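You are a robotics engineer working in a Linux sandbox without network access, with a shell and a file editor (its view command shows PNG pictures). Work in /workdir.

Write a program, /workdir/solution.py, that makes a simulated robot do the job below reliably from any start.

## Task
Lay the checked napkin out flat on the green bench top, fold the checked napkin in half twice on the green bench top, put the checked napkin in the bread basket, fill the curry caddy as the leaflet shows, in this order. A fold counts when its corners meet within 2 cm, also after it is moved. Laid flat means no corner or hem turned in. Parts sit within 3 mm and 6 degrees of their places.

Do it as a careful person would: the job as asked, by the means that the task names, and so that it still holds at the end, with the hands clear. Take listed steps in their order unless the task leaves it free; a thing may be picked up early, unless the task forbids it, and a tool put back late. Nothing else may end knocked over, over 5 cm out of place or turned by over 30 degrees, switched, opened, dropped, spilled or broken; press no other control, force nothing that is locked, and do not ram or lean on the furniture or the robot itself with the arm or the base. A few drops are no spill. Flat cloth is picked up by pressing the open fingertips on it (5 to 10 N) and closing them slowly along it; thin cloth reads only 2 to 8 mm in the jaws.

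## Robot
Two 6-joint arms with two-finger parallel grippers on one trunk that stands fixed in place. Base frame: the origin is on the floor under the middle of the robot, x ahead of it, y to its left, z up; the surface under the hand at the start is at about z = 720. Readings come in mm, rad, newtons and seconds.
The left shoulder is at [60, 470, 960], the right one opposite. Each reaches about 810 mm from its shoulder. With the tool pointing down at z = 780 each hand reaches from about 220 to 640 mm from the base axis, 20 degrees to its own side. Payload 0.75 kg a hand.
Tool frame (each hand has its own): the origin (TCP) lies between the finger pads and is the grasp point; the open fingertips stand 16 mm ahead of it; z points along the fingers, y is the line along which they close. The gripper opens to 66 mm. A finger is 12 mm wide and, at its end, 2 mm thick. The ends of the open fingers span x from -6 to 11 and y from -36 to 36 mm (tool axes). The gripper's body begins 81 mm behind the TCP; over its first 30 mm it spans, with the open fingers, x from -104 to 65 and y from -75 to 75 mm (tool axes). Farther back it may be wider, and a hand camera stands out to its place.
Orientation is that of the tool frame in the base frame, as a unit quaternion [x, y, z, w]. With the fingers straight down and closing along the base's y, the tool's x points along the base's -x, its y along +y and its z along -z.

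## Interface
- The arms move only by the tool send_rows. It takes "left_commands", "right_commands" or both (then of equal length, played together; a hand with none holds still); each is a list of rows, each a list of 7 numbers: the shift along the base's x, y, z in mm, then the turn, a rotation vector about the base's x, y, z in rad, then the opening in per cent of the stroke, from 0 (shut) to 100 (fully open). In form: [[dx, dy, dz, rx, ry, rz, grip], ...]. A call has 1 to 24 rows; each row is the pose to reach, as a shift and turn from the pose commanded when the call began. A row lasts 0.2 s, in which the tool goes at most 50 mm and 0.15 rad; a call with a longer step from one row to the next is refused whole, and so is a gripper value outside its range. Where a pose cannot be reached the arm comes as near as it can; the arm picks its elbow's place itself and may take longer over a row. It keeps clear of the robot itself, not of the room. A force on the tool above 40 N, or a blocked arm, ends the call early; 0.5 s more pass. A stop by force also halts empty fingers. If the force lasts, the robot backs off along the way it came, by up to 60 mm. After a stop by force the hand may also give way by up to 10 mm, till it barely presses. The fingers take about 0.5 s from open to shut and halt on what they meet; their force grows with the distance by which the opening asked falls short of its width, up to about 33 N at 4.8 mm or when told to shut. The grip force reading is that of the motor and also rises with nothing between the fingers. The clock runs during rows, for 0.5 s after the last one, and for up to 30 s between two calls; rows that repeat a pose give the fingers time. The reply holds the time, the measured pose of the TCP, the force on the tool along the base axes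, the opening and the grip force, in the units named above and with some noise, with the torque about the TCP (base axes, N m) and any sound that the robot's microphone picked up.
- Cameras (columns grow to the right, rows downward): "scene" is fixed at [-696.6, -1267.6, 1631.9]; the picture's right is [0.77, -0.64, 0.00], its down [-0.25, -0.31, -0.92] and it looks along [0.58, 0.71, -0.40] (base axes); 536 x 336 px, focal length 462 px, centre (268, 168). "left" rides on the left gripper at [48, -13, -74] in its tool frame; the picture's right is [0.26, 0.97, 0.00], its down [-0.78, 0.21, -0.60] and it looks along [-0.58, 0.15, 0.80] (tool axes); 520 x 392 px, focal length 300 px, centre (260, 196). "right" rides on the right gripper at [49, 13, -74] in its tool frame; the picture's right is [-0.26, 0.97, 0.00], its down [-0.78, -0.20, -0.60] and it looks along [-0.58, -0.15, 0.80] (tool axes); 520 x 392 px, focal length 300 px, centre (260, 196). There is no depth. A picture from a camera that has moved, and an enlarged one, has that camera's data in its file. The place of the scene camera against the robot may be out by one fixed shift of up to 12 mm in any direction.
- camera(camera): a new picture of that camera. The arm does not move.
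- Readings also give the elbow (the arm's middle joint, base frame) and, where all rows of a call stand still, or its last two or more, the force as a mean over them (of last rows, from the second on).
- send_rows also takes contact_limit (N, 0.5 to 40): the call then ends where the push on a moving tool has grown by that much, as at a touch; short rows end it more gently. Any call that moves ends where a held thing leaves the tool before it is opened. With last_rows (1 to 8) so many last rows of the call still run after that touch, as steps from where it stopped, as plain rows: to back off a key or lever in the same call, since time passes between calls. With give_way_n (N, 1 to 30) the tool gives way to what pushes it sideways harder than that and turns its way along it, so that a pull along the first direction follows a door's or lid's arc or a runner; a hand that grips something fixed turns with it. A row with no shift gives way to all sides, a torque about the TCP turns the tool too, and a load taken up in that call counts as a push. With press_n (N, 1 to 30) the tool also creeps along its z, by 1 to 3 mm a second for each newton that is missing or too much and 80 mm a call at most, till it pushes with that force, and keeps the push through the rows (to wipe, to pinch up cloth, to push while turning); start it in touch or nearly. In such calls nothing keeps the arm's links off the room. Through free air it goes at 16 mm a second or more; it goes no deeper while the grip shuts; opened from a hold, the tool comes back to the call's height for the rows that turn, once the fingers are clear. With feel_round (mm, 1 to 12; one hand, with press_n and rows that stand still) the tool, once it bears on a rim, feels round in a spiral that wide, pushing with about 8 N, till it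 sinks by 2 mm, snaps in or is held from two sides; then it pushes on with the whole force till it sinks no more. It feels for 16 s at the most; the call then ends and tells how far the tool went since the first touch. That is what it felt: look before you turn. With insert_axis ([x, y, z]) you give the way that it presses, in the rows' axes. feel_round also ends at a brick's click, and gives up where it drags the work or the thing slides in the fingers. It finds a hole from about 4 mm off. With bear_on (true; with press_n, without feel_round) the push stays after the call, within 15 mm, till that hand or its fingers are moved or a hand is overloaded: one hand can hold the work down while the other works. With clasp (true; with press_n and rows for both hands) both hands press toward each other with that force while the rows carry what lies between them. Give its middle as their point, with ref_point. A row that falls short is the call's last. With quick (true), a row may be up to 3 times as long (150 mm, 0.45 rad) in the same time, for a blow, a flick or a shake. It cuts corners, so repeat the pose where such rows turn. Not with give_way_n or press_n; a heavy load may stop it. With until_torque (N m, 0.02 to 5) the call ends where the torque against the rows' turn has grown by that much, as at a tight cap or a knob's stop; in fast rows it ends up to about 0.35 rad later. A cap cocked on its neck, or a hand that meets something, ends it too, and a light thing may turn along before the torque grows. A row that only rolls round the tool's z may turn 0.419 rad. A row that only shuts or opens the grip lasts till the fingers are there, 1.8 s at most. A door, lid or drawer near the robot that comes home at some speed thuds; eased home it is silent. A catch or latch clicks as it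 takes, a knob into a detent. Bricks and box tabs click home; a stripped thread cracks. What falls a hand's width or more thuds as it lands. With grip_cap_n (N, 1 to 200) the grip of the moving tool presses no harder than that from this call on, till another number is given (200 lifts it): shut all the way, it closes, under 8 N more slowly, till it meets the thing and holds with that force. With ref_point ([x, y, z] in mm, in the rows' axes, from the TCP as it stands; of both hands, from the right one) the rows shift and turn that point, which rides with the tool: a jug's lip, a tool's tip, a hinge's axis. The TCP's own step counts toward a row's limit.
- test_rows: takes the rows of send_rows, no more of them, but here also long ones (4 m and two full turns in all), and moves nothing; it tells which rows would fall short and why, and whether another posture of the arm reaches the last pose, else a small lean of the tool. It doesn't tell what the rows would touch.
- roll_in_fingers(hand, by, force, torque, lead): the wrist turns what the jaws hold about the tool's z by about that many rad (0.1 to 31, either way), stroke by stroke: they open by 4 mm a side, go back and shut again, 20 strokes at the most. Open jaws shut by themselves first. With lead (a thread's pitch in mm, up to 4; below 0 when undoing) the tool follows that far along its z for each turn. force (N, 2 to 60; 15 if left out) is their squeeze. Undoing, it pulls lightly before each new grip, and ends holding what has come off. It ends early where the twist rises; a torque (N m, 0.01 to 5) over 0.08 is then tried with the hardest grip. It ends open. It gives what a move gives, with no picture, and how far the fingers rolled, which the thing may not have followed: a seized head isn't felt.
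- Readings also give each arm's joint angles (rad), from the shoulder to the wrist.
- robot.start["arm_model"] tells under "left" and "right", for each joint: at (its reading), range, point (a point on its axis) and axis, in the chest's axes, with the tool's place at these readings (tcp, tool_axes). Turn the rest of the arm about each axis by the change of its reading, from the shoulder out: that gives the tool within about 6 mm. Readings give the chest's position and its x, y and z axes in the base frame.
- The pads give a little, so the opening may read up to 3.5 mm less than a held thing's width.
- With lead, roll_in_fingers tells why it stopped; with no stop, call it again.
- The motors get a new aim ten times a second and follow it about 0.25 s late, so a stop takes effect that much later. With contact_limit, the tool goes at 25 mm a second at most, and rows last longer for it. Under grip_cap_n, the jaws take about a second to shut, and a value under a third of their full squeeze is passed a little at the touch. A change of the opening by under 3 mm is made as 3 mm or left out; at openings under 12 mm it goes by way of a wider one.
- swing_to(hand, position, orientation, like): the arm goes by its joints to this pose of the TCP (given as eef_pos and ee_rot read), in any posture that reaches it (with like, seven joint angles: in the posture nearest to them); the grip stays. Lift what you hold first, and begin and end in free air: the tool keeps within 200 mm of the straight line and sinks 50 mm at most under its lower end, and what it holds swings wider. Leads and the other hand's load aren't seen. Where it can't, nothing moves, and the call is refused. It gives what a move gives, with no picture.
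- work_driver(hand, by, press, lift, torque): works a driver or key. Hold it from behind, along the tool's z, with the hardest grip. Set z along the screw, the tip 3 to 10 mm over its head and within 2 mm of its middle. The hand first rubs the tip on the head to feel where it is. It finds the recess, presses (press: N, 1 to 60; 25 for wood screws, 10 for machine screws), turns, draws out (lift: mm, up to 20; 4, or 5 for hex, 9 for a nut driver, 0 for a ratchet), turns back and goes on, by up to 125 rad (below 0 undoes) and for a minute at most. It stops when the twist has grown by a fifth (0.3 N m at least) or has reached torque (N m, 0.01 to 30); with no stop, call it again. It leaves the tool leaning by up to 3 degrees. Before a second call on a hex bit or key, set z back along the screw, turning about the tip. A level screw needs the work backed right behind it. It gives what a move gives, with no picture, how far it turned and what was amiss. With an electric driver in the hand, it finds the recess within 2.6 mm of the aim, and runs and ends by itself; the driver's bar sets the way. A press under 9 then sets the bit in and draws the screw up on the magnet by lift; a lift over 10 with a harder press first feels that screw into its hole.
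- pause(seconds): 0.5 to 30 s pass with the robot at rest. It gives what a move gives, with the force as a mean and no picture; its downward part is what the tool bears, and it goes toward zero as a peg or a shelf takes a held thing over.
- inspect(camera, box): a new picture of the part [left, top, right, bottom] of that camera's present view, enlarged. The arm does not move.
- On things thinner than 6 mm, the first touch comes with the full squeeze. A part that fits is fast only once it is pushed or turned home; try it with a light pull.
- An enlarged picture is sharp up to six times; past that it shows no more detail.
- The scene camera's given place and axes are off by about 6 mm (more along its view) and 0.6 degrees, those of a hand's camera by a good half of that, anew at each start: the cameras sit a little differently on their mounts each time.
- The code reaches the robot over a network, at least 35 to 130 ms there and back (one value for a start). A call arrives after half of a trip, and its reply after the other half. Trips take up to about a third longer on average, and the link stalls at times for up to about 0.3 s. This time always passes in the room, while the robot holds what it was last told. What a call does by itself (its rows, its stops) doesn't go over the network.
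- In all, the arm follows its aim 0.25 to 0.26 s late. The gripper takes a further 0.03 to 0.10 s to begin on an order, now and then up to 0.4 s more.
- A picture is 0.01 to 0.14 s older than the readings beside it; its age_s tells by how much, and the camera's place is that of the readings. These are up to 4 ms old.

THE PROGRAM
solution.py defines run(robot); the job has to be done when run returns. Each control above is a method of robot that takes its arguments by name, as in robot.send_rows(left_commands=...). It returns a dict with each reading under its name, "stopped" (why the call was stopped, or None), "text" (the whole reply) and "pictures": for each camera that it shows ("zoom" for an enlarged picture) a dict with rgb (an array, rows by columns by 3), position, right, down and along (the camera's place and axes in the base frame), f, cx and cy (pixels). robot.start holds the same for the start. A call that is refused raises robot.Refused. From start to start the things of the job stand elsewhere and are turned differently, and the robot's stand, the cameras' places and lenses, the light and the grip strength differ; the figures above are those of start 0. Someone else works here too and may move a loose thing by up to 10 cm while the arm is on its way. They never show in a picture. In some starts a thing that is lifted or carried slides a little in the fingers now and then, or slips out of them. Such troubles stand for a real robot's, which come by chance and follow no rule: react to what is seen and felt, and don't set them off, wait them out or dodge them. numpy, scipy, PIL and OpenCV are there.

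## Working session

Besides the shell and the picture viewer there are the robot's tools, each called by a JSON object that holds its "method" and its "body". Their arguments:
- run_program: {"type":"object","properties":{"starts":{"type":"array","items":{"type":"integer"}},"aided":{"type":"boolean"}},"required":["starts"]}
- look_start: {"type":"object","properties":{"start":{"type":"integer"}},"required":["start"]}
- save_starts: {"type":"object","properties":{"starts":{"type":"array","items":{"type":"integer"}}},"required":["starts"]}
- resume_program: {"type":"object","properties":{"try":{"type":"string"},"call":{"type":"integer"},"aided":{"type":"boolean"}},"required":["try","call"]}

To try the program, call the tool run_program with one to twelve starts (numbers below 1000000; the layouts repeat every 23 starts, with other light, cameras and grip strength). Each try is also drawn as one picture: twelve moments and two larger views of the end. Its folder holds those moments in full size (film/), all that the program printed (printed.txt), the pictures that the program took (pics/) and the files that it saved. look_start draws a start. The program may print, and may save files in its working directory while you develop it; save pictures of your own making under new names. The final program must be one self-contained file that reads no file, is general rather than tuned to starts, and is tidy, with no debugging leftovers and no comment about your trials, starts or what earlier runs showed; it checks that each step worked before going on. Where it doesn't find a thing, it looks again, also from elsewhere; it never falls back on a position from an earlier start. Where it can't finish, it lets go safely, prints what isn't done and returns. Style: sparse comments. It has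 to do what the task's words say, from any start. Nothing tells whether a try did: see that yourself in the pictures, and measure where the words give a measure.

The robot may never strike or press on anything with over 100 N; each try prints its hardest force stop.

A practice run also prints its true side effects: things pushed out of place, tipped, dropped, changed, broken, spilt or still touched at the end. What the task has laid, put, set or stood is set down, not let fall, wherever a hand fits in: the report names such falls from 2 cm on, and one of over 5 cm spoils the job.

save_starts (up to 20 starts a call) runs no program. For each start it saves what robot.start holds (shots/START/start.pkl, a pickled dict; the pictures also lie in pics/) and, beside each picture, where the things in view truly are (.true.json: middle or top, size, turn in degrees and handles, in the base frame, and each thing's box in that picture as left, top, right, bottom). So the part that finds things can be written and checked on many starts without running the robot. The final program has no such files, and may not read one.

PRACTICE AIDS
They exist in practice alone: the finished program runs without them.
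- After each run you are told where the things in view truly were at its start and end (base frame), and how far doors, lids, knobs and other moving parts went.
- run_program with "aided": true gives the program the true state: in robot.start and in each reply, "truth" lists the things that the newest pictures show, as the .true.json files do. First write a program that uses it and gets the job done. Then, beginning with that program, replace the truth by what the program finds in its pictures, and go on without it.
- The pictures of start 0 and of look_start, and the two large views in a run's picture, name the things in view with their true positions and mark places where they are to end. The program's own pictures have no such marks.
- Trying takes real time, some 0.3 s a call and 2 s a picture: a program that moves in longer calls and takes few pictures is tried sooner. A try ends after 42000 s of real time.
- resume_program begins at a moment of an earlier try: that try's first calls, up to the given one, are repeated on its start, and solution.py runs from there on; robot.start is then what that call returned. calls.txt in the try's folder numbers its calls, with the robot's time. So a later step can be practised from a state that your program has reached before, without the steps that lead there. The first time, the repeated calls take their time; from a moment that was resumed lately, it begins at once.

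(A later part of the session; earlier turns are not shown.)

```bash
cd /workdir && wc -l src/*.py && cat src/h_napkin.py
```

```text
  132 src/a_geom.py
  370 src/b_view.py
  219 src/c_rig.py
  148 src/core0.py
  120 src/d_bench.py
  114 src/e_cloth.py
  224 src/f_parts.py
   79 src/g_basket.py
  342 src/h_napkin.py
   28 src/z_main.py
 1776 total


# ---------------------------------------------------------------- holding the napkin

# how much cloth stands in the jaws on each side of a pinch
RIDGE = 21.0
NARROW = 100.0
LEANS = sorted(np.arange(-0.3, 0.56, 0.05), key=abs)
# a row each: how far the hands are short of their goal, their height and their tilt
SPREAD_FLING = ((0, 340, 0), (118, 330, -0.25), (243, 345, -0.4), (243, 280, -0.35), (218, 145, -0.1), (128, 78, 0.2), (88, 62, 0.4))
FOLD_FLING = ((15, 197, -0.15), (144, 203, -0.3), (158, 148, -0.3), (118, 65, -0.25), (60, 56, -0.25))


class Slipped(Exception):
    pass


def side_by_side(middle, facing, gap):
    return {h: (middle - SIDE[h] * perp(heading(facing)) * gap / 2, facing) for h in HANDS}


def handy(h, tip, r, spare=0.0):
    """Whether a pose is in reach without turning the wrist over, with the hand's body off the bench."""
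    return (can_reach(h, tip, r, spare) and abs(joints_at(h, tip, r)[3]) < 1.6
            and hand_balls(h, tip, r)[:9, 2].min() > BENCH + 42)


class Hold:
    """One hand or both, set to pinch at their spots (xy, facing) and from then on moved as one.

    The jaws close along `facing`. Tilt swings the tips that way, lean swings them toward the other hand,
    and a hand that is `turned` has its camera on the inner side."""

    def __init__(self, rig, spots, turned=()):
        self.rig, self.spots, self.turned = rig, spots, turned
        self.hands = list(spots)
        self.floor = {h: 0.0 for h in spots}
        self.leans = self.leans_for(spots)
        first, last = spots[self.hands[0]], spots[self.hands[-1]]
        self.middle, self.gap = (first[0] + last[0]) / 2, norm(first[0] - last[0])
        self.facing = angle(-perp(first[0] - last[0])) if self.gap else first[1]

    def pose(self, h, xy, facing, height, lean, tilt=0.0):
        inward = SIDE[h] * math.pi / 2
        r = rz(facing) @ ry(-tilt) @ tool(inward + math.pi * (h in self.turned), lean, inward)
        return above(xy, height + self.floor[h] + 7 * abs(math.sin(lean))), r

    def leans_for(self, spots):
        """The least leans at which the hands reach these spots and stay clear of each other."""
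        def fits(h, lean):
            return all(handy(h, *self.pose(h, *spots[h], z, lean), 0.05) for z in (0, 70))

        leans = {h: next((a for a in LEANS if fits(h, a)), None) for h in spots}
        if None in leans.values():
            return None
        while len(spots) == 2 and hands_apart(*[self.pose(h, *spots[h], 0, leans[h]) for h in HANDS]) < 20:
            free = [h for h in HANDS if leans[h] < 0.53 - 0.1 * (h in self.turned) and fits(h, leans[h] + 0.05)]
            if not free:
                return None
            leans[min(free, key=leans.get)] += 0.05
        return leans

    def poses(self, middle, height, facing=0.0, tilt=0.0):
        """The hands' poses at a stop, tilted or leant otherwise where they would not reach it."""
        changes = sorted(itertools.product(np.arange(-0.8, 0.81, 0.05), np.arange(0, 0.6, 0.1)),
                         key=lambda c: abs(c[0] - tilt) + 2 * c[1])
        spots, out = side_by_side(middle, facing, self.gap), {}
        for h, lean in self.leans.items():
            poses = (self.pose(h, *spots[h], height, lean + more, a) for a, more in [(tilt, 0)] + changes)
            out[h] = next((p for p in poses if handy(h, *p, 0.03)), self.pose(h, *spots[h], height, lean))
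        return out

    def check(self):
        if min(self.rig.opening(h) for h in self.hands) < 0.7:
            raise Slipped

    def carry(self, *stops, **options):
        """Goes through stops of (middle, height, facing, tilt)."""
        poses = [self.poses(*stop) for stop in stops]
        arrived = self.rig.move({h: [p[h] for p in poses] for h in self.hands}, **options)
        self.check()
        return arrived

    def span(self):
        return norm(self.rig.pose("left")[0] - self.rig.pose("right")[0])

    def stretch(self, stop, most):
        """Draws the hands apart till the cloth between them is taut."""
        self.gap += 8
        self.carry(stop)
        if self.span() > self.gap - 6 and self.gap < most:
            self.gap = most
            self.carry(stop, step=5, contact_limit=5)
        self.gap = self.span() - 4

    def approach(self, cloth=None):
        """Brings the open fingertips down to their spots; on a flat cloth they aim by its checks."""
        rig, spots = self.rig, dict(self.spots)

        def at(h, height, apart=0.0):
            xy, facing = spots[h]
            return (*self.pose(h, xy + unit(xy - self.middle) * apart, facing, height, self.leans[h]), PINCH)

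        ready = {h: at(h, 110, 45) if can_reach(h, *at(h, 110, 45)[:2]) else at(h, 90) for h in spots}
        if not rig.swing(ready):
            rig.home()
            rig.swing(ready)
        rig.move({h: [at(h, 60), at(h, 35)] for h in spots})
        if cloth:
            spots = {h: (xy + cloth.weave_shift(rig.look(h), xy, facing), facing) for h, (xy, facing) in spots.items()}
            rig.move({h: [at(h, 26)] for h in spots})
        rig.move({h: [at(h, z) for z in (17, 8, 4)] for h in spots})

    def pinch(self, cloth=None, press=12, toward=0, rows=4):
        """Presses the fingertips on the cloth, closes them slowly and lifts it a little.

        With toward = 1 or -1 the finger on that side stays where it is and the other one comes to it."""
        rig = self.rig
        self.approach(cloth)
        rig.press(self.hands, press)
        closing = {h: [[*(heading(facing) * toward * (PINCH - w) / 2), 0, 0, 0, 0, w * 100 / STROKE]
                       for w in (*np.linspace(PINCH, 14, rows + 1)[1:], 0)] for h, (_, facing) in self.spots.items()}
        if not rig.send(closing, grip_cap_n=200):
            rig.set_grip({h: 0 for h in self.hands}, press_n=press, **DOWN)
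        for h in self.hands:
            self.floor[h] = np.clip(rig.pose(h)[0][2] - self.pose(h, *self.spots[h], 1, self.leans[h])[0][2], -7, 7)
        self.middle = self.middle + heading(self.facing) * toward * PINCH / 2
        rig.lift(self.hands, 42)
        self.check()

    def fling(self, end, facing, way, path):
        """Swings the hanging cloth out and comes down while it trails, so that its free end cannot fold under."""
        stops = [(end - way * heading(facing) * d, z, facing, way * tilt) for d, z, tilt in path]
        self.carry(stops[0], step=24)
        self.rig.robot.pause(seconds=1.5)
        self.check()
        poses = [self.poses(*stop) for stop in stops[1:]]
        self.rig.follow({h: [(*p[h], 0) for p in poses] for h in self.hands}, quick=True)
        self.check()

    def lay_edge(self, end, facing, way, floor=0.0, draw=15.0, tilt=0.6, reach=1.0):
        """Sets down the edge that the hands draw along `way`, and opens them on it, which lays the ridge out."""
        rig, ahead = self.rig, way * heading(facing)
        self.carry(*[(end - ahead * d * reach, floor + z, facing, way * tilt * share) for d, z, share in
                     ((55, 30, 1), (25, 13, 0.9), (0, 4, 0))], step=18)
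        rig.press(self.hands, 6)
        steps = [(w / 2 + draw * t, w) for w, t in ((14, 0), (26, 0.1), (38, 0.2), (48, 0.4), (48, 0.7), (48, 1))]
        rig.send({h: [[*(ahead * d), 0, 0, 0, 0, w * 100 / STROKE] for d, w in steps] for h in self.hands}, press_n=6, **DOWN)
        rig.lift(self.hands, 95)

    def lay_fold(self, end, facing, way):
        """Lays down the halves that hang from the jaws, drawing their fold along `way`, and lets go."""
        rig, ahead = self.rig, way * heading(facing)
        self.fling(end, facing, way, FOLD_FLING)
        self.carry(*[(end - ahead * d, z, facing, -way * tilt) for d, z, tilt in ((45, 42, 0.3), (20, 26, 0.35), (0, 12, 0.4))], step=20)
        rig.set_grip({h: 22 for h in self.hands})
        away = self.poses(end + ahead * 12, 38, facing, -way * 0.3), self.poses(end, 105, facing)
        rig.move({h: [p[h] for p in away] for h in self.hands}, step=22)


# ---------------------------------------------------------------- the napkin's part of the job

class Napkin:
    def __init__(self, rig, bench, parts, basket):
        self.rig, self.bench, self.parts, self.basket = rig, bench, parts, basket
        self.work = bench.work
        self.chance = np.random.default_rng(0)
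        self.laid_toward = 0

    def look(self, xy=None):
        """Sees the napkin from above, from more than one place if a finger hides part of it."""
        rig, bench = self.rig, self.bench
        xy = self.work if xy is None else xy
        rig.rise(HANDS, 100)
        rig.part()
        views, cloth = [], None
        for shift in ((0, 0), (0, 200), (0, -150), (-120, 0)):
            aim = xy + shift if cloth is None or not cloth.found else cloth.middle + 0.6 * (cloth.hidden - cloth.middle)
            goals = {"left": viewpoint("left", aim, 560, (1.6, 1.3), 0.85), "right": HOME["right"]}
            if not rig.swing(goals):
                rig.swing(goals, quick=False)
            whole = rig.look("left")
            bench.note(whole)
            views += [rig.look("left", [70, 65, 410, 321]), whole]
            cloth = Cloth(views, bench)
            if cloth.found and cloth.hidden is None:
                break
        if not cloth.found:
            raise Failed("the napkin was not found")
        bench.cloth = cloth
        return cloth

    def drop(self):
        """Lowers whatever cloth the hands still hold and lets it go."""
        rig = self.rig
        holding = [h for h in HANDS if rig.grip[h] < 10 and rig.opening(h) > 0.7]
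        if holding:
            poses = {h: rig.pose(h) for h in HANDS}
            rig.move({h: [(above(p, 12 if h in holding else max(p[2] - BENCH - 400, 60)), r)]
                      for h, (p, r) in poses.items() if rig.grip[h] < 10}, step=30)
        rig.set_grip({h: max(rig.grip[h], 45) for h in HANDS})

    # ------------------------------------------------------------ making room

    def in_the_way(self, cloth):
        parts = self.bench.parts
        return [k for k in LOOSE if k in parts and (self.bench.to_work(parts[k]) < 65 or cloth.distance(parts[k]) < 45)]

    def pull(self, cloth, goal):
        """Draws the napkin along the bench by its middle."""
        xy = GRID.reshape(-1, 2)[np.argmax(np.minimum(cloth.depth, 50) - 0.1 * np.linalg.norm(GRID - goal, axis=2))]
        goal = xy + goal - cloth.middle
        h = "left" if xy[1] + goal[1] > 0 else "right"
        hold = Hold(self.rig, {h: (xy, bearing(h, xy) - SIDE[h] * math.pi / 2)})
        if not hold.leans:
            raise Failed("the napkin is out of reach")
        try:
            hold.pinch()
            hold.carry((goal, 35, hold.facing), step=25)
        except Slipped:
            pass
        self.drop()

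    def make_room(self, cloth):
        """Clears the work place of pots and lids, first drawing the napkin off any that it touches or hides."""
        parts = self.bench.parts
        for turn in range(5):
            missing = [k for k in LOOSE if k not in parts]
            touching = [parts[k] for k in LOOSE if k in parts and cloth.distance(parts[k]) < 33]
            if (missing or touching) and turn < 2:
                away = unit(cloth.middle - np.mean(touching, 0)) if touching else vec(0.4, -0.9)
                self.pull(cloth, np.clip(cloth.middle + 90 * away, self.work - 60, self.work + 60))
            elif self.in_the_way(cloth):
                self.rig.home(["right"])
                for key in self.in_the_way(cloth):
                    self.parts.move_aside(key)
            else:
                break
            cloth = self.look()
        return cloth

    # ------------------------------------------------------------ laying it flat

    def has_headroom(self, hold):
        return all(self.bench.headroom(h, *hold.pose(h, *spot, 0, hold.leans[h])) > 8 for h, spot in hold.spots.items())

    def hem_hold(self, cloth, whim):
        """A hold to lift the napkin by, far apart on one hem with little cloth outside it, and that hem's side."""
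        edge, inward, flat, hem = cloth.holds()
        spot = edge + HEM_INSET * inward
        i, j = [k.ravel() for k in np.indices((len(edge),) * 2)]
        line = spot[i] - spot[j]
        gap = np.linalg.norm(line, axis=1)
        keep = (gap > 115) & (gap < 330) & (line[:, 1] > -0.4 * gap)
        i, j, gap, ahead = i[keep], j[keep], gap[keep], line[keep, ::-1] * vec(1, -1) / gap[keep, None]
        square = [(inward[k] * ahead).sum(1) for k in (i, j)]
        keep = (square[0] * square[1] > 0) & (np.minimum(abs(square[0]), abs(square[1])) > 0.45)
        i, j, gap, ahead, out = i[keep], j[keep], gap[keep], ahead[keep], -np.sign(square[0][keep])
        points = cloth.points[::1 + len(cloth.points) // 250]
        outside = ((points @ ahead.T - (spot[i] * ahead).sum(1)) * out > HEM_INSET + 6).mean(0)
        worth = (0.3 + hem + 0.2 * flat) * np.exp(whim * np.cos(np.arctan2(*inward.T) + self.chance.uniform(0, 7)))
        score = gap ** 1.5 * np.sqrt(worth[i] * worth[j] * abs(square[0] * square[1])[keep]) * (1 - 3 * outside)
        score *= 1 - 0.35 * (ahead[:, 0] * out * self.laid_toward > 0.7)
        failed = set()
        for k in np.argsort(-score):
            spots = {h: (spot[n], angle(-inward[n] * out[k])) for h, n in zip(HANDS, (i[k], j[k]))}
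            tried = [("left", i[k], out[k]), ("right", j[k], out[k]), (i[k] // 3, j[k] // 3)]
            if score[k] < 0 or len(failed) > 400:
                break
            if failed.intersection(tried):
                continue
            alone = [t for t in tried[:2] if not Hold(self.rig, {t[0]: spots[t[0]]}).leans]
            hold = None if alone else Hold(self.rig, spots)
            if hold and hold.leans and self.has_headroom(hold):
                return hold, out[k]
            failed.update(alone or tried[2:])
        return None

    def swing_out(self, hold, end, way):
        """Lifts the napkin by its pinched hem, lets it hang taut and swings it down to trail behind the hands."""
        hang = vec(np.clip(end[0], 330, 420), end[1])
        hold.carry(*[(hold.middle + (hang - hold.middle) * t, z, hold.facing * (1 - t))
                     for t, z in ((0.12, 85), (0.35, 150), (0.7, 240), (0.9, 300), (1, 335))], step=36)
        hold.stretch((hang, 335), 330)
        hold.leans = hold.leans_for(side_by_side(end + vec(42, 0) if way > 0 else hang, 0.0, hold.gap)) or hold.leans
        hold.fling(end, 0.0, way, SPREAD_FLING)

    def spread(self, hold, way):
        """Lays the napkin down by a hem, drawing it ahead (way 1) or toward the robot."""
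        end = vec(max(self.work[0] + 96, 500) if way > 0 else self.work[0] - 90, self.work[1])
        hold.pinch()
        self.swing_out(hold, end, way)
        hold.lay_edge(end, 0.0, way)
        self.laid_toward = way

    def unfold(self, cloth, turn):
        if self.in_the_way(cloth):
            cloth = self.make_room(cloth)
        plan = self.hem_hold(cloth, min(0.08 * turn, 0.5))
        if plan:
            self.spread(*plan)
        else:
            self.pull(cloth, self.work)

    # ------------------------------------------------------------ folding

    def first_fold(self, cloth):
        """Lifts the napkin by its near hem, draws the other half onto the bench and lays this half back over it."""
        facing = wrap(cloth.turn(), math.pi / 2)
        corners = sorted(cloth.corners(), key=lambda c: c @ heading(facing))
        hold = Hold(self.rig, side_by_side(np.mean(corners[:2], 0) + HEM_INSET * heading(facing), facing, 244))
        hold.pinch(cloth)
        hem = vec(max(self.bench.front + 25, 270), self.work[1])
        self.swing_out(hold, vec(505, hem[1]), 1)
        hold.carry((hem + (255, 0), 55, 0, 0.3), step=20)
        hold.carry((hem + (215, 0), 90, 0, 0), (hem + (170, 0), 98, 0, -0.3), step=20)
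        hem, facing = self.lower_hem(hold)
        ahead = heading(facing)
        hold.carry((hem + 135 * ahead, 72, facing, -0.45), step=18)
        hold.lay_edge(hem + 58 * ahead, facing, -1, floor=2, draw=0, reach=0.7)

    def second_fold(self, cloth):
        """Lifts the middle line, so that the halves hang together, and lays them down before the basket."""
        facing = wrap(cloth.turn() + math.pi / 2, math.pi) - math.pi / 2
        hold = Hold(self.rig, {"right": (cloth.corners().mean(0), facing)})
        hold.pinch(cloth, press=14, rows=6)
        turn = wrap(self.bench.basket[2], math.pi / 2) - math.pi / 2
        end = self.bench.basket[:2] - heading(turn) * (BASKET_WALL + 60)
        hold.carry((hold.middle, 110, facing), (hold.middle, 180, facing), step=24)
        hold.carry(*[(hold.middle + (end - hold.middle) * t, 190, facing + (turn - facing) * t) for t in (0.25, 0.5, 0.75)], step=24, turn=0.09)
        hold.lay_fold(end, turn, 1)

    def stow(self, cloth):
        """Takes the folded napkin near its second fold and draws it over the rim into the basket."""
        facing = wrap(cloth.turn(), math.pi / 2) - math.pi / 2
        ahead, middle = heading(facing), cloth.corners().mean(0)
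        hold = Hold(self.rig, {"right": (middle + ahead * (((cloth.outline - middle) @ ahead).max() - HEM_INSET - 2), facing)})
        hold.pinch(press=16, rows=6)
        centre, facing = self.bench.basket[:2], wrap(self.bench.basket[2], math.pi / 2) - math.pi / 2
        ahead = heading(facing)
        hold.carry(*[(centre + d * ahead, z, facing, tilt) for d, z, tilt in ((-150, 58, 0.3), (-100, 62, 0.45), (-60, 55, 0.45))], step=14)
        hold.lay_edge(centre + 20 * ahead, facing, 1, floor=8, draw=3, tilt=0.45)
```

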